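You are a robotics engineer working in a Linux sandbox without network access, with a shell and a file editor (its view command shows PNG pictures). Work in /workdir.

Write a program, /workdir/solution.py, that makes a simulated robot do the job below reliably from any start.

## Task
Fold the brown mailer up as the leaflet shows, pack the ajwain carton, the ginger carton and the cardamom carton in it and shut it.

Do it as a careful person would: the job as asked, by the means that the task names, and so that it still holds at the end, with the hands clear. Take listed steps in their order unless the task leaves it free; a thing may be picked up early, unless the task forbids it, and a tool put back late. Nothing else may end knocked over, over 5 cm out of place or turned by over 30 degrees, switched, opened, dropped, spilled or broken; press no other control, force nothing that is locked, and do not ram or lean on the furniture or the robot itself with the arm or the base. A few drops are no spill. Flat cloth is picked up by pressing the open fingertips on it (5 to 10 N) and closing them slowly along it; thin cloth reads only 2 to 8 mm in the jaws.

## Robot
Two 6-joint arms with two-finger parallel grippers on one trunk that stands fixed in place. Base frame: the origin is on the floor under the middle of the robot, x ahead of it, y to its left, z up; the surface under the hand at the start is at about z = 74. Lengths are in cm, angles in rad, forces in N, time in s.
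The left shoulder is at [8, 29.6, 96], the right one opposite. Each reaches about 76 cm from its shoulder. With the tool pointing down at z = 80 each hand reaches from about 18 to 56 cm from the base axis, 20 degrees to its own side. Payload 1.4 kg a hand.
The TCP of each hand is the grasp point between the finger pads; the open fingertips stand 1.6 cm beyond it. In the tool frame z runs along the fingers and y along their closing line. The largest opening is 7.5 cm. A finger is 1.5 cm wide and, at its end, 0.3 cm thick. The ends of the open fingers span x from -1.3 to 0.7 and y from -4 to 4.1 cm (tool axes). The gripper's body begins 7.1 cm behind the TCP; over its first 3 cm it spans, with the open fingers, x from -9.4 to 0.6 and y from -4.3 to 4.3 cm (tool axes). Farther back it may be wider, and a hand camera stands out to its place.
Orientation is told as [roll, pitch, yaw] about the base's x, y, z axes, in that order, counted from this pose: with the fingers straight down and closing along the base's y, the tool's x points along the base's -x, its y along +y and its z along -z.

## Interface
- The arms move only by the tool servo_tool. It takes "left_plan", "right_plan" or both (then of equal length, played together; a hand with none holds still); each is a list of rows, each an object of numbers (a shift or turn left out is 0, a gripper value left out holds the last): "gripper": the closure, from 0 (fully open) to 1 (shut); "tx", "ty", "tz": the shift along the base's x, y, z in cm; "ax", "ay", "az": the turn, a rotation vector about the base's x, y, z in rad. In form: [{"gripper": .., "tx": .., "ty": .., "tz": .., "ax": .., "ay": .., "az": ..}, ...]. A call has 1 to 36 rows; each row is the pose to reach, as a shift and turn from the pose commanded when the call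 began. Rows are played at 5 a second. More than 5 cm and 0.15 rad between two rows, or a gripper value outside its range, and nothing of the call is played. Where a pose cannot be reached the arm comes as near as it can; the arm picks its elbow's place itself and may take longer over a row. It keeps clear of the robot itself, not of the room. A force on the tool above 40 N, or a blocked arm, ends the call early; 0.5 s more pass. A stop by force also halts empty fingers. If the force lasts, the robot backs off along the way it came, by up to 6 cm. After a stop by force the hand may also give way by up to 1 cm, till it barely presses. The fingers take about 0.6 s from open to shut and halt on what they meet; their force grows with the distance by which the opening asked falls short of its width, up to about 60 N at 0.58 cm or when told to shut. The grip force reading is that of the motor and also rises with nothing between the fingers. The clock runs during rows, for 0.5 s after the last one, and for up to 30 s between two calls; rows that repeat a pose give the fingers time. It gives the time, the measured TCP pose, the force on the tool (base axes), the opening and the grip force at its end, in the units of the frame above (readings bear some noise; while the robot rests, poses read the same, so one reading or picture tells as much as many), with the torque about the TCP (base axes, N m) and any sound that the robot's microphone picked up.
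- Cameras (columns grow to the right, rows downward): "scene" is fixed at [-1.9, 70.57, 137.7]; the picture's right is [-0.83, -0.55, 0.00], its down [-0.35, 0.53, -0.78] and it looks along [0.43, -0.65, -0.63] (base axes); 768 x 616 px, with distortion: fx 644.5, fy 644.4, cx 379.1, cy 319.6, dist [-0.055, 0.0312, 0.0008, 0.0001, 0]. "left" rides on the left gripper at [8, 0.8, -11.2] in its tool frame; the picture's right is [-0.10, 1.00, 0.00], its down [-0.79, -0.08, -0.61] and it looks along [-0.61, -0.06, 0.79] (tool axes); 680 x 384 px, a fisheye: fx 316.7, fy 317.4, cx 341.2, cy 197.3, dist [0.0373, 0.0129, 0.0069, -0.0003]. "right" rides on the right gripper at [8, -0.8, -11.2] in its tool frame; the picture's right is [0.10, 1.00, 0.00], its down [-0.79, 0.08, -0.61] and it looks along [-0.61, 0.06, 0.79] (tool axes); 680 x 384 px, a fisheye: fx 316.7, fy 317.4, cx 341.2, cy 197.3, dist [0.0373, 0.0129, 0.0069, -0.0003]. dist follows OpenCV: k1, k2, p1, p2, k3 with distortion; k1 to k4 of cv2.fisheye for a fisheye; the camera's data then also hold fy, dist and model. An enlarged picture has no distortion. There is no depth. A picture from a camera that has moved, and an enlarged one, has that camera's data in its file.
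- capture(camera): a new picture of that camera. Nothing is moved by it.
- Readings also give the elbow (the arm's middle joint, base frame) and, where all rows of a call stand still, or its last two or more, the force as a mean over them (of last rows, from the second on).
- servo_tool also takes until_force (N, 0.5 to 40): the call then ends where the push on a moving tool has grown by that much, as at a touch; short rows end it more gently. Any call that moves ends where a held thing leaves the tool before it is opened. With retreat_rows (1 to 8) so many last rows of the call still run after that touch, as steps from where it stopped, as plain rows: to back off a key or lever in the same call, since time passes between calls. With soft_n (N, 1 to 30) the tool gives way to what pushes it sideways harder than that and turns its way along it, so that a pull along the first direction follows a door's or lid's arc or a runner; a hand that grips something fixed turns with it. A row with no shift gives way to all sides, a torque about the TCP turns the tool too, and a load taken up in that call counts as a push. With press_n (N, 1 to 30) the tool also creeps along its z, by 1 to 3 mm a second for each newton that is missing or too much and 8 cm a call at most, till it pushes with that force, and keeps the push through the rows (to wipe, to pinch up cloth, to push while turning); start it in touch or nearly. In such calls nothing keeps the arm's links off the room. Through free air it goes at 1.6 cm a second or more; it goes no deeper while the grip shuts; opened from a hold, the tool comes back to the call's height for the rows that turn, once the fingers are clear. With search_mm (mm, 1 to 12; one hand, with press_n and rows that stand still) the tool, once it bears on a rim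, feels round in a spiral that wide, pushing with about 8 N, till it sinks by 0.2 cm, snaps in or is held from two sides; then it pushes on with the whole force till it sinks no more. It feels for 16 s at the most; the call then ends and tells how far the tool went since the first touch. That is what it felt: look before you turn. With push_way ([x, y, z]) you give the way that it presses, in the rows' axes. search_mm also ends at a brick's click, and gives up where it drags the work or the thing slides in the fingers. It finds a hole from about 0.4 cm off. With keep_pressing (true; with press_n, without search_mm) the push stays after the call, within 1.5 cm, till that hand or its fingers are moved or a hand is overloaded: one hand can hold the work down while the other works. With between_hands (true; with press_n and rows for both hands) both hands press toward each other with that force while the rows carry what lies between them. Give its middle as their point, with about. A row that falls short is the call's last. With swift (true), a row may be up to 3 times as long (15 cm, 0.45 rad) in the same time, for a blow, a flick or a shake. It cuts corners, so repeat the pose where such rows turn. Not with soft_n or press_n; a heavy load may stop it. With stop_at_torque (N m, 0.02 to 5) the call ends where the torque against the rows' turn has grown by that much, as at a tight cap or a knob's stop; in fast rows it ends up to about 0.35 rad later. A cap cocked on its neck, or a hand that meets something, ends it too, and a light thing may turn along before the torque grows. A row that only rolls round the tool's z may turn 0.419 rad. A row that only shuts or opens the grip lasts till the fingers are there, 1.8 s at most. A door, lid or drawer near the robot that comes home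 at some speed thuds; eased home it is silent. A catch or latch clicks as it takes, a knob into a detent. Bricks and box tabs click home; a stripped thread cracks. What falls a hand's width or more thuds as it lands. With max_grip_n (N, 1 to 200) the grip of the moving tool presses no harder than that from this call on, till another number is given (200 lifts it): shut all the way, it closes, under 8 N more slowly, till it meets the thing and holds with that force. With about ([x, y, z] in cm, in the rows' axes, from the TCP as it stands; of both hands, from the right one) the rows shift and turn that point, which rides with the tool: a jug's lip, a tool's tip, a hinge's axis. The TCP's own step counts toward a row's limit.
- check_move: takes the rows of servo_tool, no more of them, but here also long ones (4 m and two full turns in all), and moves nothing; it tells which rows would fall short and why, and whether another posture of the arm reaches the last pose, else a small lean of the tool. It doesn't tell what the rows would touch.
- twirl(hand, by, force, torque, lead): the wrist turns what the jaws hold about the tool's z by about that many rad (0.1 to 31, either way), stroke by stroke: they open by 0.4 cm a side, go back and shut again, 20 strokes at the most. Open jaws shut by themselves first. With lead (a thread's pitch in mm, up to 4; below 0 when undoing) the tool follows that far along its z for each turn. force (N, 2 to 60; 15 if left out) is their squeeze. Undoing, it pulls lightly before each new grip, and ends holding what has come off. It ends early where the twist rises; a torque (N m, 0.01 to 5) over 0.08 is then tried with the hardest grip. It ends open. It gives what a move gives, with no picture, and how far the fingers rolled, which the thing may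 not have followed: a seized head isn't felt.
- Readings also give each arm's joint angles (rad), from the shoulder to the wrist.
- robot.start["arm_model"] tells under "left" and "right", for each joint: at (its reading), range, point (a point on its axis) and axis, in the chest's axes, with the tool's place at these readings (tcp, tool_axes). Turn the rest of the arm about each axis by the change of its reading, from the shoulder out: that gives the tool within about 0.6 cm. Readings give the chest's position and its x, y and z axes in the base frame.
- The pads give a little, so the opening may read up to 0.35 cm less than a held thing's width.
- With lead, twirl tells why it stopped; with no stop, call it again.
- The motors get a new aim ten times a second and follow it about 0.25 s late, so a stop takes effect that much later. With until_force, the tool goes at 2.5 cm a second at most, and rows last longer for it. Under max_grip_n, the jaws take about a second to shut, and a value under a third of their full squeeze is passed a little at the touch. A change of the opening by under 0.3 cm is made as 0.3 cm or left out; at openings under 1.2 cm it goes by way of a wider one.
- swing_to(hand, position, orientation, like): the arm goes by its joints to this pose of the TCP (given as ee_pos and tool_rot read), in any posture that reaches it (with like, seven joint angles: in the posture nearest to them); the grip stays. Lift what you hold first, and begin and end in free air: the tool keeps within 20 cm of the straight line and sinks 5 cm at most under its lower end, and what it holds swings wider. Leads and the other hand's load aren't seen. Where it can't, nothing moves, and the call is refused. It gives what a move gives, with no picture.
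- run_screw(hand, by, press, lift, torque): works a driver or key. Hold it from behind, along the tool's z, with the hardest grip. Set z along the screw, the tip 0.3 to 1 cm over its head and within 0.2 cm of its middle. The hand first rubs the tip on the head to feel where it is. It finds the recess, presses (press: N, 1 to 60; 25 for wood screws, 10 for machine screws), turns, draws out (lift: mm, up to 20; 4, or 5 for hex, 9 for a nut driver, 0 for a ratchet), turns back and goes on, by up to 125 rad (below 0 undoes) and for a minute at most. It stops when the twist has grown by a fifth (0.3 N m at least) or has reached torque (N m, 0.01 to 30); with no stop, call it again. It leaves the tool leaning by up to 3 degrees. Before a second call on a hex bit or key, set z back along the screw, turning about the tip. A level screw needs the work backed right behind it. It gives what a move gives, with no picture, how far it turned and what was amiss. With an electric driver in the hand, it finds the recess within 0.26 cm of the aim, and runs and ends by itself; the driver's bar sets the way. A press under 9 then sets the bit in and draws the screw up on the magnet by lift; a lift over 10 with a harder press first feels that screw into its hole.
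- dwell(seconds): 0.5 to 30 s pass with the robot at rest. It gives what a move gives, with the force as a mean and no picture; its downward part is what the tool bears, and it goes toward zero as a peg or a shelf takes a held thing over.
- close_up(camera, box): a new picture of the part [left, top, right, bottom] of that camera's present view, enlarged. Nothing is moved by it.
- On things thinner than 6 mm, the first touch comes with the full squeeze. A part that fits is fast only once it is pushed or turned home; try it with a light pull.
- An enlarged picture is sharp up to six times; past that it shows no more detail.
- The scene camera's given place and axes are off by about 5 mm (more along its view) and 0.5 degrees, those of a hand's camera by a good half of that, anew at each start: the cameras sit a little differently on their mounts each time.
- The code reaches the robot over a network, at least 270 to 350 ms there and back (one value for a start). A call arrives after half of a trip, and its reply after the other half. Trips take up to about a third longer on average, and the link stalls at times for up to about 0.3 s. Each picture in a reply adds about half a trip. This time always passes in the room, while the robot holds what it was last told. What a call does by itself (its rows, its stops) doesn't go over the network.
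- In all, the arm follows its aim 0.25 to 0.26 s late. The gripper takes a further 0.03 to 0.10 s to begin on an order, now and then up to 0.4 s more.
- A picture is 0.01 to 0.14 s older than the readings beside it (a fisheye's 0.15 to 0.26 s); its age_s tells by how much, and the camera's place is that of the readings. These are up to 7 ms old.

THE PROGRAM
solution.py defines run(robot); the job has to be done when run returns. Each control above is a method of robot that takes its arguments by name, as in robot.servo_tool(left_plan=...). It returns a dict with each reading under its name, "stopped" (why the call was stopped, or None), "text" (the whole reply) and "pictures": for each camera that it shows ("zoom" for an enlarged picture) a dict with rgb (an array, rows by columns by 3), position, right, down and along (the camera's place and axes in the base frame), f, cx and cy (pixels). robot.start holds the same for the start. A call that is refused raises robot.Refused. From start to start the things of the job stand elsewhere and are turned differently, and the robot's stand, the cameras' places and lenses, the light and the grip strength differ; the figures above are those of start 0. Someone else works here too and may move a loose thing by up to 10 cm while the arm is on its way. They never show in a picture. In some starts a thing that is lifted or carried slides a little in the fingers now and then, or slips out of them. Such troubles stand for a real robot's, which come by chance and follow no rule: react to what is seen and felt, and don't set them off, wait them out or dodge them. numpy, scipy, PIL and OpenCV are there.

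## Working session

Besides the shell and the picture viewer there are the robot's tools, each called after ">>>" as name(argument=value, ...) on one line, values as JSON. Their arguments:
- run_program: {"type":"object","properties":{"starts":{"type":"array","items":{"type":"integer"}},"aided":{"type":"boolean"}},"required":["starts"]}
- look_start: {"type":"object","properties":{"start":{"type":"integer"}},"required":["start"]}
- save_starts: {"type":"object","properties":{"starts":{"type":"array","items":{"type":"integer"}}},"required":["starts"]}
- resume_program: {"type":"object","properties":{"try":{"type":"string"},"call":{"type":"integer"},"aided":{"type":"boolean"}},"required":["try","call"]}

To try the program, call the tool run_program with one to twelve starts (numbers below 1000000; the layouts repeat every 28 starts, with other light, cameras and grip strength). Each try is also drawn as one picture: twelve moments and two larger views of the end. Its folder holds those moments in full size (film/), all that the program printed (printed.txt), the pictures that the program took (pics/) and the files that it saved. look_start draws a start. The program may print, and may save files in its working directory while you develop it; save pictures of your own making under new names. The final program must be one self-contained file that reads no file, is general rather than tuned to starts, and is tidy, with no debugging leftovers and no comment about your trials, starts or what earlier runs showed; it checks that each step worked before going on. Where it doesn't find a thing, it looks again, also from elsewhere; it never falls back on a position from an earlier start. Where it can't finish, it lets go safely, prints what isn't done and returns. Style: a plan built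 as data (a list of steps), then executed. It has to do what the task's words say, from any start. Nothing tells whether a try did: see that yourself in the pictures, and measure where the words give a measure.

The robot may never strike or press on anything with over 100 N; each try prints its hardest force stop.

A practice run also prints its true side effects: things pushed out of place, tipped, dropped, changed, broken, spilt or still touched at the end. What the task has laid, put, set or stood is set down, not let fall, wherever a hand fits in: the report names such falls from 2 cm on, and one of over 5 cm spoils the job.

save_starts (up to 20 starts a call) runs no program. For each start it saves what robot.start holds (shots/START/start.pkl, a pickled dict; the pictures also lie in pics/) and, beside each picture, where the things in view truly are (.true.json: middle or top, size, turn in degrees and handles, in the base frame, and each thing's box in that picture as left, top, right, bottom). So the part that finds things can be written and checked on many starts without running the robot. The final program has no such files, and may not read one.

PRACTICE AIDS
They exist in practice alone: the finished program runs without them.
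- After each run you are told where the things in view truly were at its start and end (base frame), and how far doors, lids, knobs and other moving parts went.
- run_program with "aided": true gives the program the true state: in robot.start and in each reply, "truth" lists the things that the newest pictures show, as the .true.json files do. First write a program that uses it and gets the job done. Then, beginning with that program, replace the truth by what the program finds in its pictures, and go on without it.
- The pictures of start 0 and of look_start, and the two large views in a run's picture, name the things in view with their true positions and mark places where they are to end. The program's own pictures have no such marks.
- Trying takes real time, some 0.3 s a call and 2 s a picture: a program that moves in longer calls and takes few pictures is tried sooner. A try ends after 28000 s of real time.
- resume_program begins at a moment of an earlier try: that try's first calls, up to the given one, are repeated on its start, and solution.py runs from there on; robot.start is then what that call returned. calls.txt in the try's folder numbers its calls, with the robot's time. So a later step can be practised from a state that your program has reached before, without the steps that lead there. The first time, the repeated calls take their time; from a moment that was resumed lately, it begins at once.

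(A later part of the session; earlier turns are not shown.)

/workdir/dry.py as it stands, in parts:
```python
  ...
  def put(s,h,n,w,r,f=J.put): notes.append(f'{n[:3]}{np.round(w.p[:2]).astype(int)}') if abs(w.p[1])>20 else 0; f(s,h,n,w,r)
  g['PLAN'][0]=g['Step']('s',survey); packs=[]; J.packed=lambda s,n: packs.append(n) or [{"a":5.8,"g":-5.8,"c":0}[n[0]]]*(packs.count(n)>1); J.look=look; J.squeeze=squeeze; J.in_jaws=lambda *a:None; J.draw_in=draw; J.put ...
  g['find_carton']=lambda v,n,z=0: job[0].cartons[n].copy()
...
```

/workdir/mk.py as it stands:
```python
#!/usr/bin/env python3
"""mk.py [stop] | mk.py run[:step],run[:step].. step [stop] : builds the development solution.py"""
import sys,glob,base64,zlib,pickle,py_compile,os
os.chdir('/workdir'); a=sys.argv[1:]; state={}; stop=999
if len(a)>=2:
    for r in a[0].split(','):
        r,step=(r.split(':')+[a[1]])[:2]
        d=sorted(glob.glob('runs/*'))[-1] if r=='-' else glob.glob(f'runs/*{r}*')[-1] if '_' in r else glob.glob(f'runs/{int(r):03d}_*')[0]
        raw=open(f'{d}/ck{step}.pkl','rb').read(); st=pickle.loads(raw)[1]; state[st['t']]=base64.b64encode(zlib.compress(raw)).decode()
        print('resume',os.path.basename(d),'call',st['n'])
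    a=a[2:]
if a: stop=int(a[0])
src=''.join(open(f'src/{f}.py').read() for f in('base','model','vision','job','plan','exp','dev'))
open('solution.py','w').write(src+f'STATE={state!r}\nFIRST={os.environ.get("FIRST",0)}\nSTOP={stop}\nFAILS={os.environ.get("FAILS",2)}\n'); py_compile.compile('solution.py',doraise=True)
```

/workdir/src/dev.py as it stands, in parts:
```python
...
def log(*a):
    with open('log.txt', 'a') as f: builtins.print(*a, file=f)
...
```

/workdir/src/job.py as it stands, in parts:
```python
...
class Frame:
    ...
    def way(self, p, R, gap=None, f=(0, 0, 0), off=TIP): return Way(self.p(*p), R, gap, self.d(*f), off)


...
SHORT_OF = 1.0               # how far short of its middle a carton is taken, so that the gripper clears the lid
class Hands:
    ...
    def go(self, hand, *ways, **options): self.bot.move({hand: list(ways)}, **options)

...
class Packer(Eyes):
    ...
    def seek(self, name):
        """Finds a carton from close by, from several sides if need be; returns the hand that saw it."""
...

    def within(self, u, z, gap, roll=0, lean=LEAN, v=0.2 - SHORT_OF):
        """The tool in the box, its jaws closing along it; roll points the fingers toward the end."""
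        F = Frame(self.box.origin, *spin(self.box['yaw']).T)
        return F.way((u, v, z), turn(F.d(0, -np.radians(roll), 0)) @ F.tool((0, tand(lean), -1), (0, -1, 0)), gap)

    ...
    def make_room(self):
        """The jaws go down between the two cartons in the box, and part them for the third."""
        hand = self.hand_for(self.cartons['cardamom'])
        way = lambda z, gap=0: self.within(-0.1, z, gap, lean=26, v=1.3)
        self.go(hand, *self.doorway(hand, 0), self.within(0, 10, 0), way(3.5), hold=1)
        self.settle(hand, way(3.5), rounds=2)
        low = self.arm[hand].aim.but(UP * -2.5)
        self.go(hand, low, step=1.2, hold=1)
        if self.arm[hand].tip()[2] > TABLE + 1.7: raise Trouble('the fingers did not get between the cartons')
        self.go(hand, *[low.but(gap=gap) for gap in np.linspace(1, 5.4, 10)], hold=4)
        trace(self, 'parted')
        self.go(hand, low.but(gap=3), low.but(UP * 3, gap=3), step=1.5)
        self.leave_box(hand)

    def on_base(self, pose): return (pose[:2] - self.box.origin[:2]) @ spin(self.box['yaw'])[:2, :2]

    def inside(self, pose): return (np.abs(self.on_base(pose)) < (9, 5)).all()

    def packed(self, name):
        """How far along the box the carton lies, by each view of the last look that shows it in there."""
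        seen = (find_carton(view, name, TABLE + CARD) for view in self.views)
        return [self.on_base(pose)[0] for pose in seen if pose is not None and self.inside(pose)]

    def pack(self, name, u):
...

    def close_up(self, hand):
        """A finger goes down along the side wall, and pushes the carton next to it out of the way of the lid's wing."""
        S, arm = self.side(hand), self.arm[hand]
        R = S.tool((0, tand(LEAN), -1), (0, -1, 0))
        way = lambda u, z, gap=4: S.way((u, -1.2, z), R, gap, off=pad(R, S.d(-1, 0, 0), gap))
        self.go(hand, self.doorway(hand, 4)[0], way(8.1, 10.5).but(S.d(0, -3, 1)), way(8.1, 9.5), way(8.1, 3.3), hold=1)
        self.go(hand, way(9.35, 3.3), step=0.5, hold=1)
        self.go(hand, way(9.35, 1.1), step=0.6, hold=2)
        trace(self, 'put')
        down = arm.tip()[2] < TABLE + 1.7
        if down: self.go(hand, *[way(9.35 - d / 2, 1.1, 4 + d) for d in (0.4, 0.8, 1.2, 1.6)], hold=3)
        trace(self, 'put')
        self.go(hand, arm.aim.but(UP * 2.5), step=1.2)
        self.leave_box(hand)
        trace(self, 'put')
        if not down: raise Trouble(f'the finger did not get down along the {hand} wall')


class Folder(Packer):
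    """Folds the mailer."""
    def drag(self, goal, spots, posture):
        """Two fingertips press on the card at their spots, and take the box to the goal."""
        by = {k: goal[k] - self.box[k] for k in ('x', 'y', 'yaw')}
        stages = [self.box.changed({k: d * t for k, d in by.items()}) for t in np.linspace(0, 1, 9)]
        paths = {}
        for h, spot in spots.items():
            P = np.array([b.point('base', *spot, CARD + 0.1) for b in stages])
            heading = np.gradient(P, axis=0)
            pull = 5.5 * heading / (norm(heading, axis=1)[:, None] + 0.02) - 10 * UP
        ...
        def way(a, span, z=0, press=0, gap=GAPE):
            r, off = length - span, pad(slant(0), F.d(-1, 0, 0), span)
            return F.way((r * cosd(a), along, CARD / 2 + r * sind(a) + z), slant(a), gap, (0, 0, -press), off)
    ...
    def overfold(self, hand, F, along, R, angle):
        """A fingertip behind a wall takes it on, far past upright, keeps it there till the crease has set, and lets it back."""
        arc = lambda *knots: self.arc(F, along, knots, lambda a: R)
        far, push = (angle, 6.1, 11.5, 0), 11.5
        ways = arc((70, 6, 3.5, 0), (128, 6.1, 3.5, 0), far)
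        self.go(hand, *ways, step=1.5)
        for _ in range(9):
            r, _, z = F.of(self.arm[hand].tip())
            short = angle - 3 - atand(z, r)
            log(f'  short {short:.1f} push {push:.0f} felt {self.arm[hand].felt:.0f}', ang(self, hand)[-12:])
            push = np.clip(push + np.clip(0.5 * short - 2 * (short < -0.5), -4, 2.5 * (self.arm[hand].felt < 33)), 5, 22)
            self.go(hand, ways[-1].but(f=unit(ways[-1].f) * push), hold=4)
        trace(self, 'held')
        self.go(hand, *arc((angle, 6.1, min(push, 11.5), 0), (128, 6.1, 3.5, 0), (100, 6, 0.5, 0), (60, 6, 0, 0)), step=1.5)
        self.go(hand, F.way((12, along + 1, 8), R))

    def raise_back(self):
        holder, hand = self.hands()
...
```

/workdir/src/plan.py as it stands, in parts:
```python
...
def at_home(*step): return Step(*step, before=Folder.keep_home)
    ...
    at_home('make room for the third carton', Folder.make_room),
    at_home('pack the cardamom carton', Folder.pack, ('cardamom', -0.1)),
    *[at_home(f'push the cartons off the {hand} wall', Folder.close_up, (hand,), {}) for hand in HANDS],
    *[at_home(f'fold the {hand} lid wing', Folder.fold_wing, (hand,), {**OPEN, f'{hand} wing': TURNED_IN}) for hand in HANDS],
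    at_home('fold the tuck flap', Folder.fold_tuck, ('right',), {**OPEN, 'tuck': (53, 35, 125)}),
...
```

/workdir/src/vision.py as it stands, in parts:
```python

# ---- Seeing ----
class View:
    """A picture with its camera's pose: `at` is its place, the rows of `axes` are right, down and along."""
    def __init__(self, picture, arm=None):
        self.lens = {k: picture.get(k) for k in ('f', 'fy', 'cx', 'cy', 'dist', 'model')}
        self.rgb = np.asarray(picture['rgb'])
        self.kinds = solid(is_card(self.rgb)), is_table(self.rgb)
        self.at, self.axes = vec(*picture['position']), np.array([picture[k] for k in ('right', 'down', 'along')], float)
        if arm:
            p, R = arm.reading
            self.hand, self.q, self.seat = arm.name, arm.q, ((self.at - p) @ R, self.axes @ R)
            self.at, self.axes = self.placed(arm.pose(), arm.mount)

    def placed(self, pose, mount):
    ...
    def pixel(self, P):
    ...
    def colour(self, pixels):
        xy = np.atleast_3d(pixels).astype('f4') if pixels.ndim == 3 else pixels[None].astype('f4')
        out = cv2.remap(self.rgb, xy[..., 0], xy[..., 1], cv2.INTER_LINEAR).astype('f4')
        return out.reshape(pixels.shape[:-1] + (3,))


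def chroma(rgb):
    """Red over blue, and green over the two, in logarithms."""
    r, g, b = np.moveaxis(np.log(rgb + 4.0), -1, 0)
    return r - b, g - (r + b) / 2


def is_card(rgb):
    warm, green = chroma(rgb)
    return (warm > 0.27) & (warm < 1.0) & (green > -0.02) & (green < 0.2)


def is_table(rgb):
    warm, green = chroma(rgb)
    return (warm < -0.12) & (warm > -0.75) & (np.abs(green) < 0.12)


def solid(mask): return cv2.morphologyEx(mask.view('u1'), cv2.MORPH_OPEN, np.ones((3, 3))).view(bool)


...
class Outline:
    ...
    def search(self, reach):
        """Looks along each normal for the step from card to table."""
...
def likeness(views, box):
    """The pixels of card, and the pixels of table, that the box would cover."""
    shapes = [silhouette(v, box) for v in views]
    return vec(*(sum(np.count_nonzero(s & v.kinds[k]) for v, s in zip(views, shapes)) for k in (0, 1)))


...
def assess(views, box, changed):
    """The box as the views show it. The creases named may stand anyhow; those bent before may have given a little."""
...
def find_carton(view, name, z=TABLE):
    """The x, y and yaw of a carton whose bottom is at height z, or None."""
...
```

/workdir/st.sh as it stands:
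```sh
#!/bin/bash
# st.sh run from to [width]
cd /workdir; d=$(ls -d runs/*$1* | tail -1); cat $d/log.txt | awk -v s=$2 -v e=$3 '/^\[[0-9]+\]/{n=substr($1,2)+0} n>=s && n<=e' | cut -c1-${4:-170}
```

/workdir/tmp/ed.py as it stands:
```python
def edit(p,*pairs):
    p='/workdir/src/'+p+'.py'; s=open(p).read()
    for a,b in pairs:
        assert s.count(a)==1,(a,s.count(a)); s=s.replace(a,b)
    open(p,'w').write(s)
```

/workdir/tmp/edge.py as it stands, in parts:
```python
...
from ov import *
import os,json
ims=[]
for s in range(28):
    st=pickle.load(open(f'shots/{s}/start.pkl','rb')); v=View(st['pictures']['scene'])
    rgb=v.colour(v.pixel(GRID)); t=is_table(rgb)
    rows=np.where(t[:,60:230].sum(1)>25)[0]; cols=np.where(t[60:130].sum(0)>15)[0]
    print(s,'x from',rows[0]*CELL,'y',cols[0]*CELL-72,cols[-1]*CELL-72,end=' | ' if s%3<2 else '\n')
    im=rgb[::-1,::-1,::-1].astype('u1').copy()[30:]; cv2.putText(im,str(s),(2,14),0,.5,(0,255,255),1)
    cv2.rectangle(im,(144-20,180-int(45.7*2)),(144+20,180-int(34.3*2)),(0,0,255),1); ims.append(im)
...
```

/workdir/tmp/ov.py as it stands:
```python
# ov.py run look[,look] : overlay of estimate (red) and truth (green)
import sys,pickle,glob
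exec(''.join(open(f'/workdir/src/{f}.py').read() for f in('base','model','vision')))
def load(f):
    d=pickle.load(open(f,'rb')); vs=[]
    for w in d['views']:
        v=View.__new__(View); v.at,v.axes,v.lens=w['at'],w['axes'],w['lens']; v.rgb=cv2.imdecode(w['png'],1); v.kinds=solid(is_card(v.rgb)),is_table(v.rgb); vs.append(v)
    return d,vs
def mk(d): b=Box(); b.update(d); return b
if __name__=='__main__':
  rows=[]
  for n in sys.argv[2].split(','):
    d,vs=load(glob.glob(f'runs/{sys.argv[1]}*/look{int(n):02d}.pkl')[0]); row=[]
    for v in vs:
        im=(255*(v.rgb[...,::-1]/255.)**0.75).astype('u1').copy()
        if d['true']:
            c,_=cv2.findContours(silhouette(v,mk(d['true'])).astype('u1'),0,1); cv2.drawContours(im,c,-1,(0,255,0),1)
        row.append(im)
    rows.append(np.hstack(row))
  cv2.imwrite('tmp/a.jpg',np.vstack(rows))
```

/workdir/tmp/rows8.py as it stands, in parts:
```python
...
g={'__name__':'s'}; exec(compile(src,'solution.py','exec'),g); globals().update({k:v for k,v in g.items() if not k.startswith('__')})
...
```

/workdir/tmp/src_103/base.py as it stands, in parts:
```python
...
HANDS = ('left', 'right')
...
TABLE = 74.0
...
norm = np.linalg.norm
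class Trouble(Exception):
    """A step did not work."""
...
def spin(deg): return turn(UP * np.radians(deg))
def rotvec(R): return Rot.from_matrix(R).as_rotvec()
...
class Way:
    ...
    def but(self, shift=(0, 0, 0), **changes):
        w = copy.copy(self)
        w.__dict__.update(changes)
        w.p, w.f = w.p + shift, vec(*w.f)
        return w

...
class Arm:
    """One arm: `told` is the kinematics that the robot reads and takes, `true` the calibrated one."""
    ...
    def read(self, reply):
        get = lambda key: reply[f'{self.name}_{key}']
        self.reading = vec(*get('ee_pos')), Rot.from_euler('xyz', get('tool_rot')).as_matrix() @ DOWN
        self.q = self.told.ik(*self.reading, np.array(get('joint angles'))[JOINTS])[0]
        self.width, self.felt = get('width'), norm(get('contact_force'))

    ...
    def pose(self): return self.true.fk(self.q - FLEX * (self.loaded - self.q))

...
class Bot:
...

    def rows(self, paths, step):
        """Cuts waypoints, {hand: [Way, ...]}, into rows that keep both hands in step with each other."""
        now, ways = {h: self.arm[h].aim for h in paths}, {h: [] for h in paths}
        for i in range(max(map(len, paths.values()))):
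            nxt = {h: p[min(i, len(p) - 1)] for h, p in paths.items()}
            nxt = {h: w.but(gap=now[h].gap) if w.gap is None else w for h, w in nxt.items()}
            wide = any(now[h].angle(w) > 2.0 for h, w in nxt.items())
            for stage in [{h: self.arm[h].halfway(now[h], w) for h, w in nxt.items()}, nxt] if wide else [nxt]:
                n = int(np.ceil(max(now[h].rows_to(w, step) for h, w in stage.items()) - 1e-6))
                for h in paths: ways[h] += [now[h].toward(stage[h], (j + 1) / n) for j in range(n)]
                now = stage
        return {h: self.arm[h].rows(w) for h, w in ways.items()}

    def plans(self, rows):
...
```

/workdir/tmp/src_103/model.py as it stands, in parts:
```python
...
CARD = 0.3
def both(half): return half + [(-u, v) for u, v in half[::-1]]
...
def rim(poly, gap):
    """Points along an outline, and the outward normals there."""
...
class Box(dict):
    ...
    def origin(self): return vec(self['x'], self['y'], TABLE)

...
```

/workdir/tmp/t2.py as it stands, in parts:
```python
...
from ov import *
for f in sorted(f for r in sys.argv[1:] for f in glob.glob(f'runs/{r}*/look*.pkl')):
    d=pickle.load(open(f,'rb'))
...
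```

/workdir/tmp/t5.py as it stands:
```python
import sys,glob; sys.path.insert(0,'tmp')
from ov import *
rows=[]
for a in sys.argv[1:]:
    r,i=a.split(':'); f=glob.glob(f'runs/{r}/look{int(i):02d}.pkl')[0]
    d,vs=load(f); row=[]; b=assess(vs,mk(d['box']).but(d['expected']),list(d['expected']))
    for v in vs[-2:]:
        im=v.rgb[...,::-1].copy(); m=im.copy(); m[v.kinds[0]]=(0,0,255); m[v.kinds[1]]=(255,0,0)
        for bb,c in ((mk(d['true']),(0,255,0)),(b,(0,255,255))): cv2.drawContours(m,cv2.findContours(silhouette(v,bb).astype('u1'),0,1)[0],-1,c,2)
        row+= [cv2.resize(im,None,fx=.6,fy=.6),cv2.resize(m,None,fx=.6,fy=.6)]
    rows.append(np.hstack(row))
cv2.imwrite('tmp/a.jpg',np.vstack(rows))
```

View /workdir/tmp/a.jpg

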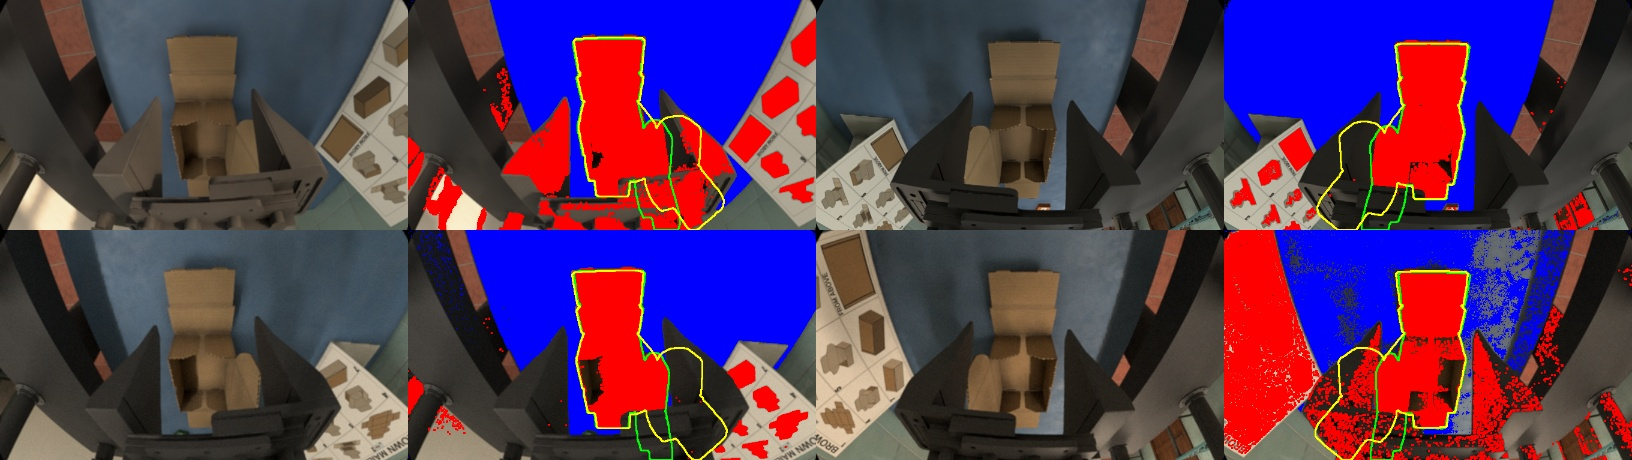

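```bash
cd /workdir && cat > tmp/t8.py <<'E'
import sys,glob,json; sys.path.insert(0,'tmp')
from ov import *
Y,Z=np.meshgrid(np.arange(-12,12,.04),np.arange(3,-11,-.04))
rows=[]
for h in HANDS:
    acc=[];seats=[]
    for s in range(28):
        st=pickle.load(open(f'shots/{s}/start.pkl','rb')); a=Arm(h,st); v=View(st['pictures'][h],a); p,R=a.pose()
        P=np.stack([Y*0+.6,Y,Z],-1)@R.T+p
        acc.append(v.colour(v.pixel(P))); seats.append(np.r_[v.seat[0],v.seat[1][2],v.lens['f'],v.lens['cx'],v.lens['cy']])
    acc=np.array(acc); print(h,np.std(seats,0).round(2))
    t=(is_table(acc)&(acc.max(-1)>55)|(acc.max(-1)>110)).mean(0)
    im=np.hstack([(255*(acc.mean(0)[...,::-1]/255)**.6).astype('u1'),np.dstack([255*t**.5]*3).astype('u1')])
    for o in (0,600):
        for y in range(-12,12,2): cv2.line(im,(o+(y+12)*25,0),(o+(y+12)*25,350),(0,255*(y==0),255),1)
    for z in range(2,-11,-2): cv2.line(im,(0,(3-z)*25),(1200,(3-z)*25),(0,255*(z==0),255),1)
    rows.append(im)
cv2.imwrite('tmp/a.jpg',np.vstack(rows))
E
python3 tmp/t8.py
```

```text
left [0.05 0.04 0.01 0.   0.   0.   0.   0.   0.  ]
right [0.09 0.1  0.02 0.   0.   0.   0.   0.   0.  ]
```

View /workdir/tmp/a.jpg

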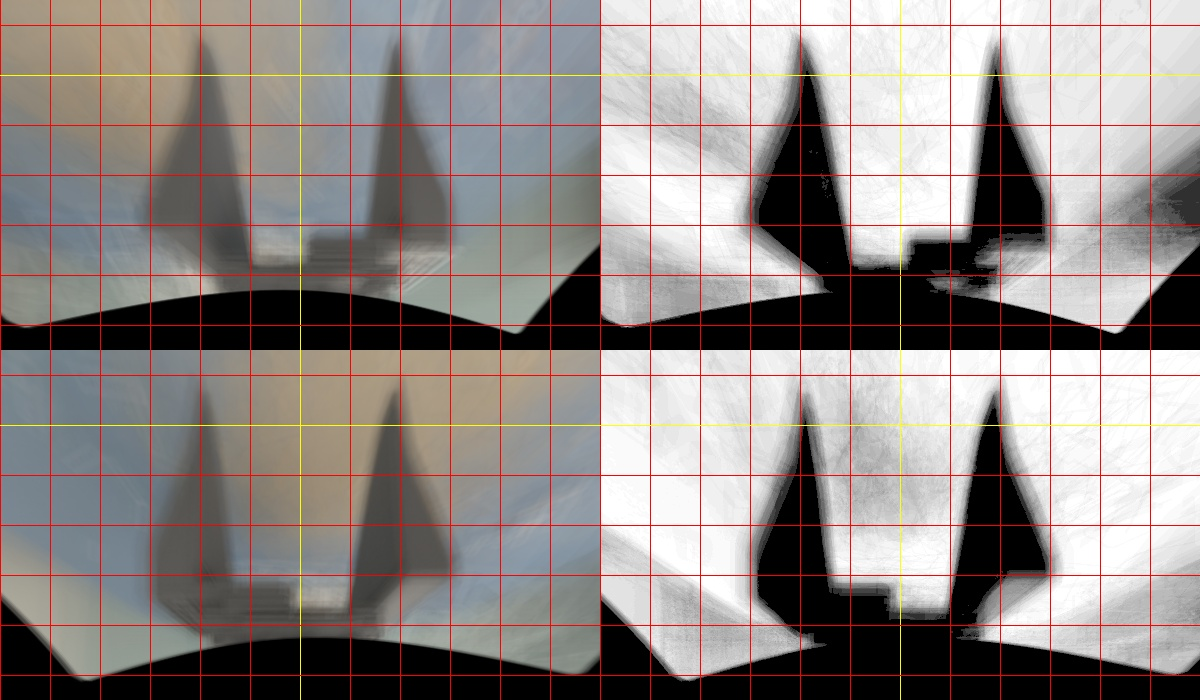

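```bash
cd /workdir && python3 - <<'E'
import sys,re; sys.path.insert(0,'tmp')
from ed import edit
edit('vision',
("# ---- Seeing ----\n","""# ---- Seeing ----
# The outline of the open jaws in the tool frame, as the hand's camera sees them.
JAWS = np.insert(rim(both([(2.2, -6.4), (3.5, 1.7), (4.3, 1.7), (4.7, -1.5), (6.5, -5), (6.5, -10.5)]), 0.3)[0], 0, 0.6, 1)


"""),
("""            p, R = arm.reading
""","""            p, R = arm.reading
            jaws = cv2.fillPoly(np.zeros(self.rgb.shape[:2], 'u1'), [self.pixel(JAWS @ R.T + p).astype('i4')], 1)
            self.kinds = [kind & (jaws == 0) for kind in self.kinds]
"""))
E
cat >> tmp/ov.py <<'E'
E
python3 - <<'E'
s=open('/workdir/tmp/ov.py').read()
s=s.replace("def load(f):","""import os
MASK={}
_st=pickle.load(open('/workdir/shots/0/start.pkl','rb'))
for _h in HANDS:
    _a=Arm(_h,_st); _v=View(_st['pictures'][_h]); _p,_R=_a.reading
    MASK[_h]=cv2.fillPoly(np.zeros(_v.rgb.shape[:2],'u1'),[_v.pixel(JAWS@_R.T+_p).astype('i4')],1)==0
    if os.environ.get('NOMASK'): MASK[_h][:]=True
def load(f):""").replace("v.kinds=solid(is_card(v.rgb)),is_table(v.rgb)","m=MASK['left' if v.at[1]>0 else 'right']; v.kinds=solid(is_card(v.rgb))&m,is_table(v.rgb)&m")
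open('/workdir/tmp/ov.py','w').write(s)
E
cat > tmp/all.py <<'E'
# all.py out runs.. : re-assess every saved look with expectations; prints errors by crease
import sys,glob; sys.path.insert(0,'tmp')
from ov import *
E={}
for f in sorted(f for r in sys.argv[2:] for f in glob.glob(f'runs/{r}*/look*.pkl')):
    d=pickle.load(open(f,'rb'))
    if not d['true'] or not d['expected']: continue
    d,vs=load(f); b=assess(vs,mk(d['box']).but(d['expected']),list(d['expected'])); c,t=likeness(vs,b)
    for k in d['expected']: E.setdefault((k.replace('left ','').replace('right ',''),round(d['expected'][k],-1)),[]).append((round(b[k]-d['true'][k]),round(b[k]),f[5:-4].replace('_start',':').replace('/look',' ')))
    E.setdefault(('leak',0),[]).append((round(100*t/c),int(c),f[5:-4]))
with open(sys.argv[1],'w') as o:
  for k,v in E.items():
    e=np.array([x[0] for x in v]); v.sort()
    print(k,len(v),f'{e.mean():.1f}+-{e.std():.1f}',v[:2],v[-2:],file=o)
E
export OMP_NUM_THREADS=1; (time python3 tmp/all.py tmp/all_m.txt 104 103) 2>&1 | grep real & NOMASK=1 python3 tmp/all.py tmp/all_n.txt 104 103; wait; cat tmp/all_m.txt; echo; cut -c1-45 tmp/all_n.txt
```

```text
real	5m58.457s
('front', 10) 21 -0.3+-8.2 [(-21, 58, '103:41 12'), (-1, 7, '104:39 06')] [(0, 13, '103:63 06'), (31, 121, '103:76 10')]
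('leak', 0) 326 0.7+-1.6 [(0, 25698, '104_start40/look18'), (0, 26186, '103_start78/look19')] [(7, 22292, '103_start36/look26'), (14, 21138, '103_start63/look30')]
('tuck', 10) 19 -1.0+-0.6 [(-2, 10, '103:78 07'), (-2, 11, '104:43 07')] [(0, 13, '104:40 06'), (0, 15, '103:63 07')]
('back', 90) 45 1.1+-7.0 [(-7, 86, '103:58 10'), (-5, 87, '103:41 11')] [(4, 92, '104:53 07'), (46, 89, '103:58 08')]
('back ear', -20) 40 3.3+-6.3 [(-17, -17, '103:58 08'), (-7, -21, '104:30 08')] [(14, -27, '104:43 08'), (17, -26, '103:32 08')]
('front', 90) 19 0.6+-1.1 [(-1, 88, '104:49 09'), (-1, 89, '104:43 09')] [(3, 92, '104:30 09'), (3, 93, '103:32 09')]
('front ear', -20) 38 -0.1+-1.3 [(-6, -25, '104:30 09'), (-3, -24, '104:49 09')] [(1, -19, '104:43 09'), (2, -29, '103:63 09')]
('front ear', 90) 38 -1.6+-2.8 [(-12, 88, '103:58 15'), (-6, 87, '103:34 13')] [(2, 91, '104:46 11'), (2, 92, '104:38 12')]
('back ear', 90) 38 -1.8+-2.0 [(-6, 86, '103:78 14'), (-5, 85, '104:53 11')] [(1, 92, '104:42 14'), (2, 91, '104:39 12')]
('outer', 20) 38 0.8+-0.7 [(-1, 15, '104:33 15'), (-1, 16, '104:38 17')] [(1, 19, '104:53 14'), (2, 18, '104:49 16')]
('outer', 90) 34 0.3+-1.4 [(-2, 87, '104:40 17'), (-2, 88, '103:58 21')] [(3, 92, '104:53 17'), (3, 93, '103:78 18')]
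('wing', 90) 44 3.2+-10.2 [(-3, 86, '104:40 24'), (-3, 87, '104:30 27')] [(8, 99, '103:76 31'), (67, 93, '103:63 30')]
('lid', -10) 30 1.8+-4.5 [(0, -12, '104:39 25'), (0, -11, '104:28 24')] [(2, -8, '103:78 31'), (26, 107, '103:63 33')]
('tuck', 50) 15 -0.2+-0.4 [(-1, 55, '103:58 34'), (-1, 56, '104:46 27')] [(0, 57, '104:39 27'), (0, 58, '104:40 26')]
('lid', 90) 18 -7.2+-0.5 [(-8, 83, '104:28 28'), (-8, 83, '104:40 28')] [(-7, 85, '103:58 39'), (-6, 85, '103:58 41')]
('tuck', 90) 18 -13.1+-25.5 [(-68, 20, '103:58 37'), (-63, 25, '103:58 41')] [(2, 91, '103:76 34'), (2, 91, '104:46 28')]
('front ear', 0.0) 4 11.5+-65.0 [(-48, -49, '103:41 12'), (-27, -52, '103:76 10')] [(1, -1, '103:41 12'), (120, 95, '103:76 10')]
('back', np.float64(70.0)) 7 3.3+-15.3 [(-20, 68, '104:49 20'), (0, 87, '104:43 20')] [(4, 90, '104:49 22'), (36, 78, '103:58 09')]
('back ear', np.float64(-0.0)) 1 -5.0+-0.0 [(-5, -5, '103:58 09')] [(-5, -5, '103:58 09')]
('back ear', np.float64(-10.0)) 1 -10.0+-0.0 [(-10, -10, '103:58 09')] [(-10, -10, '103:58 09')]
('lid', np.float64(80.0)) 3 -6.7+-0.5 [(-7, 85, '103:58 36'), (-7, 85, '103:58 38')] [(-7, 85, '103:58 38'), (-6, 85, '103:58 40')]
('tuck', np.float64(-0.0)) 3 -88.0+-0.0 [(-88, 0, '103:58 36'), (-88, 0, '103:58 38')] [(-88, 0, '103:58 38'), (-88, 0, '103:58 40')]
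('tuck', np.float64(60.0)) 1 -41.0+-0.0 [(-41, 56, '103:63 33')] [(-41, 56, '103:63 33')]

('front', 10) 21 3.6+-14.3 [(-1, 7, '104:39 0
('leak', 0) 326 0.9+-1.7 [(0, 28520, '103_sta
('tuck', 10) 19 -1.0+-0.6 [(-2, 10, '103:78 0
('back', 90) 45 -3.0+-7.9 [(-21, 67, '104:49 
('back ear', -20) 40 3.5+-5.8 [(-10, -10, '10
('front', 90) 19 0.5+-1.4 [(-3, 86, '104:49 0
('front ear', -20) 38 -0.1+-1.5 [(-6, -25, '1
('front ear', 90) 38 -1.5+-2.8 [(-12, 88, '10
('back ear', 90) 38 -1.7+-2.0 [(-6, 86, '103:
('outer', 20) 38 0.9+-0.5 [(-1, 15, '104:33 1
('outer', 90) 34 0.3+-1.4 [(-2, 87, '104:40 1
('wing', 90) 44 3.2+-10.2 [(-3, 86, '104:40 2
('lid', -10) 30 1.8+-4.5 [(0, -12, '104:39 25
('tuck', 50) 15 -0.3+-0.4 [(-1, 55, '103:58 3
('lid', 90) 18 -7.2+-0.5 [(-8, 83, '104:28 28
('tuck', 90) 18 -13.1+-25.5 [(-68, 20, '103:5
('front ear', 0.0) 4 34.0+-75.0 [(-53, -54, '
('back', np.float64(70.0)) 7 -14.7+-11.4 [(-2
('back ear', np.float64(-0.0)) 1 -5.0+-0.0 [(
('back ear', np.float64(-10.0)) 1 -8.0+-0.0 [
('lid', np.float64(80.0)) 3 -6.7+-0.5 [(-7, 8
('tuck', np.float64(-0.0)) 3 -88.0+-0.0 [(-88
('tuck', np.float64(60.0)) 1 -41.0+-0.0 [(-41
```

```bash
cd /workdir && sed -n 1,25p tmp/rows8.py
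```

```text
import sys,pickle,os,numpy as np
src=open('/workdir/solution.py').read(); os.makedirs('/tmp/dry',exist_ok=True)
g={'__name__':'s'}; exec(compile(src,'solution.py','exec'),g); globals().update({k:v for k,v in g.items() if not k.startswith('__')})
def load(run,k):
    job,st,first=pickle.load(open(f'/workdir/runs/{run}/ck{k}.pkl','rb'))
    j=Folder.__new__(Folder); j.__dict__={k:revive(v) for k,v in job['job'].items()}
    b=Bot.__new__(Bot); b.reply=job['reply']; b.clicks=0; b.arm=j.arm={h:revive(a) for h,a in job['arm'].items()}; j.bot=b; j.load=None; j.views=[]
    return j
if __name__=='__main__':
  os.chdir('/tmp/dry'); np.set_printoptions(precision=2,suppress=True)
  j=load(sys.argv[1],8); n=[0]
  def play(self,rows,options):
    n[0]+=1
    for h,part in rows.items():
        a=self.arm[h]
        if n[0]==2:
          for i,row in enumerate(part[-14:]):
            w=row[1]; print(len(part)-13+i,h,(w.p-j.box.origin)@spin(j.box['yaw']),'lean',round(np.degrees(np.arccos(-w.R[2,2]))),row[2])
          print(a.true.limits.T)
        a.sent,a.aim,a.goal,a.loaded,a.lag=part[-1]; a.q=a.goal; a.felt=25
    if n[0]==2: sys.exit()
  Bot.play=play
  j.raise_front()
```

```bash
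cd /workdir && ./st.sh 103_start58 7 7 150 | head -32; python3 tmp/t5.py 103_start58:8 103_start58:9; FAILS=7 ./mk.py; cat > tmp/r45.py <<'E'
import sys; sys.path.insert(0,'/workdir/tmp')
from rows8 import *
import rows8
os.chdir('/tmp/dry'); np.set_printoptions(precision=2,suppress=True)
j=load('104_start45',2); print(j.cartons); n=[0]
def play(self,rows,options):
    n[0]+=1
    for h,part in rows.items():
        a=self.arm[h]; prev=a.sent
        for i,row in enumerate(part):
            d=norm(row[0][0]-prev[0]),norm(rotvec(row[0][1]@prev[1].T)); prev=row[0]
            if n[0]==2: print(i+1,np.round(d,2),row[1].p,row[2])
        a.sent,a.aim,a.goal,a.loaded,a.lag=part[-1]; a.q=a.goal
    if n[0]==2: print(a.true.limits.T); sys.exit()
Bot.play=play; Bot.allows=lambda *a:True; Bot.photo=lambda *a:None; g['find_carton']=lambda *a:None; g['report_carton']=lambda *a:None
j.seek('ginger')
E
python3 tmp/r45.py
```

```text
[7] raise the back wall call 151 t=259
  holding right 25
  under |l -2.0,29.5,0.6 P0,-4,-2
  short -13.2 push 12 felt 19  F12.1 B70.5
  short -12.8 push 8 felt 17  F12.1 B70.5
  short -13.2 push 5 felt 12  F12.2 B70.5
  short -13.2 push 5 felt 13  F12.2 B70.5
  short -13.2 push 5 felt 13  F12.2 B70.5
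  short -13.2 push 5 felt 13  F12.2 B70.5
  short -13.2 push 5 felt 13  F12.2 B70.5
  short -13.2 push 5 felt 13  F12.2 B70.4
  short -13.2 push 5 felt 13  F12.2 B70.4
  held M0.9,-2.3 y-1 B=70 Lid=8 Tk=16 |l -2.2,3.6,0.7 e-0.2,3.3,-2.4 P3,-11,-4 |r 2.6,-1.6,0.5 e0.6,-0.7,0.1 P-1,6,-27
  look8 41.1,-8.7,-24 leak0.7 err 0.2,0.5,-1.1 B:66/42 Lid:-14/8 Tk:11/16 lbe:-5/0 rbe:-11/0
TROUBLE the back stands at 66 degrees
  fail M0,-0.5 y1 B=42
  look9 41.2,-8.8,-24 leak0.3 err 0.3,0.3,-1.1 B:64/42 Lid:-14/8 Tk:11/16 lbe:-5/0 rbe:-8/0
  holding right 25
   TEXT the right forearm leant on something, up to 5 N
  short 10.6 push 12 felt 20 F12.2 B143.5
  short 8.8 push 14 felt 20 F12.2 B146.0
  short 7.3 push 16 felt 22 F12.2 B147.7
  short 4.7 push 19 felt 22 F12.2 B150.7
  short -1.1 push 21 felt 21 F12.2 B157.9
  short -1.3 push 19 felt 17 F12.2 B158.4
  short -1.3 push 16 felt 14 F12.2 B158.4
  short -1.2 push 13 felt 12 F12.2 B158.3
  short -1.1 push 11 felt 9 F12.2 B158.0
  held M-0.2,-0.4 y1 B=158 Lid=-33 lbe=-68 rbe=-68 rw=-2 |l -2.0,0.3,3.1 P-0,-4,-8 |r 1.7,-0.9,0.4 P-1,0,-24
  look10 40.8,-8.8,-23 leak0.4 err 0,0.3,-0.6 lbe:-25/-38 rbe:-29/-38
  end M0.1,-0.3 y1 B=93 Lid=-16 Tk=12 lbe=-38 rbe=-38
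{'ajwain': array([38.62, 45.83,  0.75]), 'ginger': array([58.65, 40.5 , 37.75]), 'cardamom': array([ 52.58, -35.77, -40.75])}
1 [2.3  0.11] [51.76 36.83 82.  ] [-0.15  0.75  1.35  0.79  1.66  0.4 ]
2 [1.78 0.1 ] [50.41 37.44 83.  ] [-0.17  0.73  1.35  0.85  1.62  0.29]
3 [1.77 0.1 ] [49.06 38.05 84.  ] [-0.19  0.71  1.34  0.92  1.6   0.18]
4 [1.78 0.1 ] [47.71 38.66 85.  ] [-0.21  0.7   1.33  0.98  1.58  0.07]
5 [1.77 0.1 ] [46.35 39.28 86.  ] [-0.22  0.68  1.31  1.05  1.56 -0.04]
6 [1.76 0.1 ] [45.   39.89 87.  ] [-0.24  0.67  1.3   1.12  1.55 -0.15]
7 [1.75 0.1 ] [43.65 40.5  88.  ] [-0.26  0.66  1.28  1.19  1.54 -0.26]
8 [5.02 0.02] [43.65 40.5  84.  ] [-0.26  0.69  1.39  1.05  1.54 -0.26]
9 [0. 0.] [43.65 40.5  84.  ] [-0.26  0.69  1.39  1.05  1.54 -0.26]
[[-2.58 -1.54  0.03 -1.54  0.03 -2.06]
 [ 3.02  2.06  3.05  1.54  3.11  2.06]]
```

View /workdir/tmp/a.jpg

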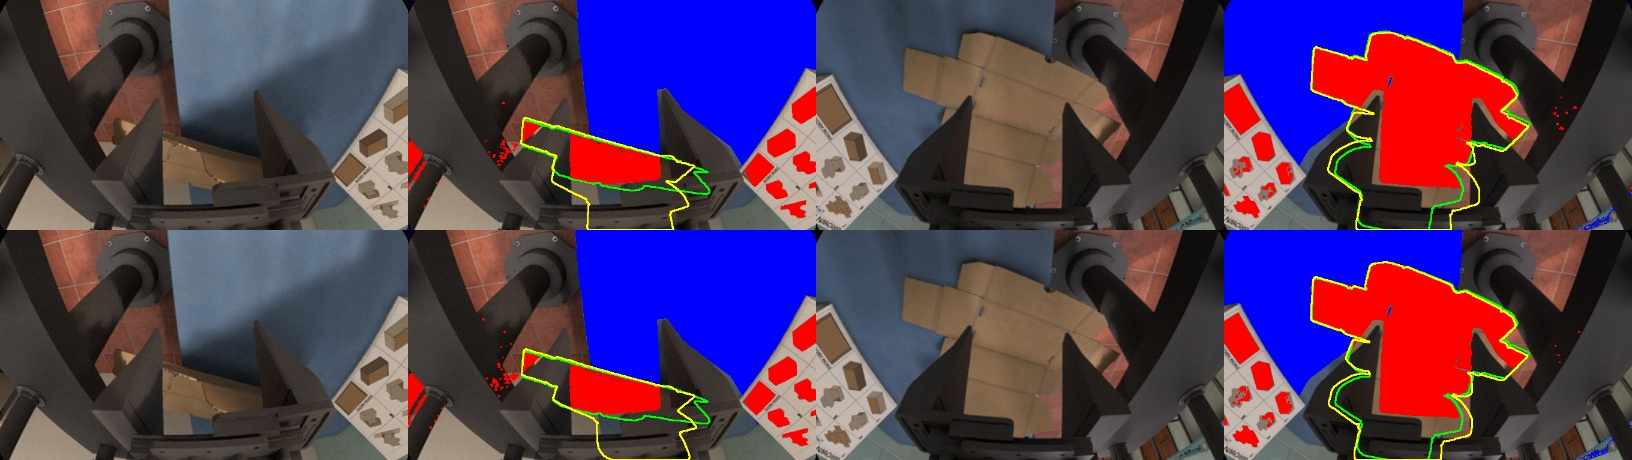

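```bash
cd /workdir && python3 - <<'E'
import re,glob,numpy as np
last=[];J=[]
for f in sorted(glob.glob('runs/10[134]_*/log.txt')):
    L=open(f).read().split('\n'); step=''
    for i,l in enumerate(L):
        if l.startswith('['): step=l.split(']')[0][1:]
        if l.startswith('  held'):
            k=i-1
            while 'short' not in L[k]: k-=1
            last.append((step,float(L[k].split()[1])))
        if l.startswith('  put') and step in('19','20','22'):
            k=i-1
            while k>0 and 'in jaws' not in L[k]: k-=1
            m=re.findall(r'-?[\d.]+',L[k]); n={'19':'ajw','20':'gin','22':'car'}[step]; c=re.search(n+r'\(([-\d.]+),([-\d.]+)',l)
            if c and len(m)>3: J.append((float(m[0]),float(c[2]),step=='22'))
for s in '78': print(s,sorted(x for k,x in last if k==s))
J=np.array(J)
for k in (0,1):
    a=J[J[:,2]==k]; print(len(a),a[:,:2].mean(0),a[:,:2].std(0),np.polyfit(a[:,0],a[:,1],1),(a[:,1]-a[:,0]).mean(),(a[:,1]-a[:,0]).std(),a[:,1].min(),a[:,1].max())
E
grep -h 'creased' runs/10[134]_*/log.txt | sed 's/.*creased/creased/' | awk '{print}' | cut -c1-130 | tail -16; grep -h 'creased' runs/103_start63/log.txt | cut -c1-140
```

```text
7 [-13.2, -3.5, -2.9, -2.8, -2.7, -2.3, -2.3, -2.0, -1.9, -1.9, -1.8, -1.7, -1.6, -1.6, -1.4, -1.4, -1.3, -1.1, -1.0, -0.9, -0.6, -0.5, -0.3, -0.2, -0.1, 0.2, 0.3, 0.4, 0.8, 2.7]
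8 [-1.9, -1.6, -1.5, -1.3, -1.3, -1.3, -1.3, -1.1, -1.0, -0.8, -0.8, -0.8, -0.7, -0.6, -0.6, -0.6, -0.5, -0.4, -0.3, -0.2, -0.1, -0.1, -0.1, -0.1, -0.1, -0.1, -0.0, -0.0, 0.1, 0.1]
50 [1.152 0.326] [0.20321417 0.23048644] [ 0.45641224 -0.1997869 ] -0.826 0.23816800792717727 -0.4 0.7
25 [1.04  0.272] [0.2349468  0.22719155] [0.1   0.168] -0.7680000000000001 0.3094769781421552 -0.1 0.8
creased 2.56 M0.8,0.0 y-2 F=91 Lid=-14 lw=147 |l -4.8,5.2,13.7 e-0.5,0.1,-0.7 P1,-1,-0 |r 4.7,-6.0,5.1 e0.7,-0.3,-0.2 P-2,1,-3
creased 2.56 M-0.8,0.1 y1 Lid=-14 rw=147 |l -4.4,-5.9,5.2 e-0.4,-0.2,-0.1 P2,1,-3 |r 4.8,5.1,13.8 e0.4,0,-0.6 P-2,0,-0
creased 2.52 M0.2,0.1 y-2 Lid=-13 lw=155 |l -4.7,5.1,13.8 e-0.3,0,-0.6 P1,0,-0 |r 4.1,-5.8,5.1 P0,-0,0
creased 2.52 M-0.3,-0.1 y1 F=90 Lid=-13 rw=152 |l -4.1,-6.0,5.2 P0,0,-0 |r 4.7,4.8,13.8 e0.4,0.1,-0.6 P-2,1,-1
creased 2.61 M0.3,0.1 y-1 F=90 Lid=-10 lw=156 |l -4.5,5.0,13.7 e-0.2,-0.1,-0.7 P0,-0,1
creased 2.58 M-0.4,0.1 y1 rw=150 |r 4.8,4.4,13.8 e0.5,0.2,-0.4 P-2,0,-1
creased 2.56 M0.7,-0.1 y-3 F=91 lw=147 |l -4.9,5.2,13.8 e-0.6,0.2,-0.6 P2,0,-0 |r 4.5,-5.9,5.0 e0.5,-0.2,-0.3 P-1,0,-0
creased 2.65 M0,0 y-0 rw=153 |l -4.0,-6.0,5.1 P-0,0,0 |r 4.7,4.7,13.8 e0.3,0.0,-0.6 P-2,0,-1
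creased 2.64 M0.1,-0.1 y-1 lw=153 |l -4.8,4.9,13.8 e-0.4,-0.2,-0.6 P2,1,-0 |r 4.0,-5.8,5.2 P0,-0,0
creased 2.54 M-0.2,-0.2 y1 Lid=-11 rw=157 |r 4.6,4.8,13.7 e0.3,0,-0.6 P-2,1,-0
creased 2.57 M0.2,0.0 y-2 lw=151 |l -4.8,5.1,13.6 e-0.5,0.0,-0.8 P2,0,0 |r 4.1,-5.8,5.1 P-1,1,-1
creased 2.65 M-0.4,-0.2 y0 rw=151 |l -4.2,-6.0,5.1 P0,0,0 |r 4.6,4.7,13.9 e0.3,-0.1,-0.5 P-1,0,-0
creased 2.57 M0.3,0.1 y-1 lw=150 |l -4.7,5.1,13.8 e-0.4,0.1,-0.6 P1,-0,-0
creased 2.57 M-0.3,0 y0 Lid=-14 rw=151 |l -4.0,-5.9,5.2 P-0,0,0 |r 4.7,4.8,13.8 e0.4,0.0,-0.6 P-1,-0,-0
creased 2.56 M0.5,0.0 y-1 F=91 lw=151 |l -4.7,5.3,13.9 e-0.4,0.2,-0.5 P2,1,-1
creased 2.56 M-0.2,-0.2 y1 Lid=-14 rw=153 |l -4.1,-6.1,5.1 e-0.1,-0.4,-0.2 P0,1,-0 |r 4.6,4.7,13.7 e0.3,0,-0.7 P-1,0,-0
  creased 2.49 M1.8,-0.3 y-3 F=91 B=91 Lid=-0 lw=26 |l -5.0,6.0,13.8 e-0.7,0.9,-0.6 P2,-2,0 |r 4.9,-6.2,4.9 e0.9,-0.5,-0.4 P-3,1,-3
  creased 2.55 M-0.3,0 y1 B=89 Lid=-13 rw=153 |r 4.6,4.9,13.9 e0.3,-0.1,-0.5 P-1,0,-0
```

```bash
cd /workdir && python3 - <<'E'
import sys,re; sys.path.insert(0,'tmp')
from ed import edit
s=open('src/job.py').read()
a=s.index("\n    def close_up(self, hand):"); b=s.index("\n\nclass Folder(Packer):")
open('src/job.py','w').write(s[:a]+s[b:])
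edit('job',
("v=0.2 - SHORT_OF)","v=-0.1 - SHORT_OF)"),
("way = lambda z, gap=0: self.within(-0.1, z, gap, lean=26, v=1.3)","way = lambda z, gap=0: self.within(-0.15, z, gap, lean=26, v=1.2)"),
("np.linspace(1, 5.4, 10)","np.linspace(1, 5, 10)"),
('''        """How far along the box the carton lies, by each view of the last look that shows it in there."""
        seen = (find_carton(view, name, TABLE + CARD) for view in self.views)
        return [self.on_base(pose)[0] for pose in seen if pose is not None and self.inside(pose)]
''','''        """Whether a view of the last look shows the carton in the box."""
        seen = (find_carton(view, name, TABLE + CARD) for view in self.views)
        return any(pose is not None and self.inside(pose) for pose in seen)
'''),
('''    def on_base(self, pose): return (pose[:2] - self.box.origin[:2]) @ spin(self.box['yaw'])[:2, :2]

    def inside(self, pose): return (np.abs(self.on_base(pose)) < (9, 5)).all()
''','''    def inside(self, pose): return (np.abs((pose[:2] - self.box.origin[:2]) @ spin(self.box['yaw'])[:2, :2]) < (9, 5)).all()
'''),
("""        self.go(hand, F.way((12, along + 1, 8), R))
""","""        self.go(hand, F.way((12, along + 1, 8), R))
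        if abs(short) > 8: raise Trouble('the finger did not take the wall over')
"""),
)
edit('plan',
("    *[at_home(f'push the cartons off the {hand} wall', Folder.close_up, (hand,), {}) for hand in HANDS],\n",""),
("('cardamom', -0.1)","('cardamom', -0.2)"))
edit('base',
("    def rows(self, paths, step):\n","    def rows(self, paths, step, finer=1):\n"),
("n = int(np.ceil(max(now[h]","n = int(np.ceil(finer * max(now[h]"),
("        return {h: self.arm[h].rows(w) for h, w in ways.items()}\n",
"""        rows = {h: self.arm[h].rows(w) for h, w in ways.items()}
        return rows if finer > 2 or all(self.arm[h].takes(r) for h, r in rows.items()) else self.rows(paths, step, finer * 1.4)
"""),
("""        return out


class Bot:""","""        return out

    def takes(self, rows):
        \"\"\"Whether the steps between these rows are short enough for the servo.\"\"\"
        poses = [self.sent] + [row[0] for row in rows]
        return all(norm(b - a) < 4.9 and norm(rotvec(B @ A.T)) < 0.148 for (a, A), (b, B) in zip(poses, poses[1:]))


class Bot:"""))
E
sed -i 's/J.packed=lambda s,n: packs.append(n) or \[{"a":5.8,"g":-5.8,"c":0}\[n\[0\]\]\]\*(packs.count(n)>1)/J.packed=lambda s,n: packs.append(n) or packs.count(n)>1/' dry.py
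FAILS=7 ./mk.py; python3 tmp/r45.py | tail -6; ./dry.py 17 21 | cut -c1-300; FIRST=23 FAILS=7 ./mk.py 103_start63 25
```

```text
9 [1.36 0.08] [43.65 40.5  88.  ] [-0.26  0.66  1.28  1.19  1.54 -0.26]
10 [3.02 0.02] [43.65 40.5  86.  ] [-0.26  0.67  1.34  1.12  1.54 -0.26]
11 [2. 0.] [43.65 40.5  84.  ] [-0.26  0.69  1.39  1.05  1.54 -0.26]
12 [0. 0.] [43.65 40.5  84.  ] [-0.26  0.69  1.39  1.05  1.54 -0.26]
[[-2.58 -1.54  0.03 -1.54  0.03 -2.06]
 [ 3.02  2.06  3.05  1.54  3.11  2.06]]
17 last 26 920s ajw[38 46] car[ 38 -46]
21 last 26 938s ajw[38 46] draw ginger gin[50 46] draw cardamom 
    ('22', 'right', 'stand') (-0.6, array([ 32., -33.,  78.]))
resume 103_start63 call 583
```

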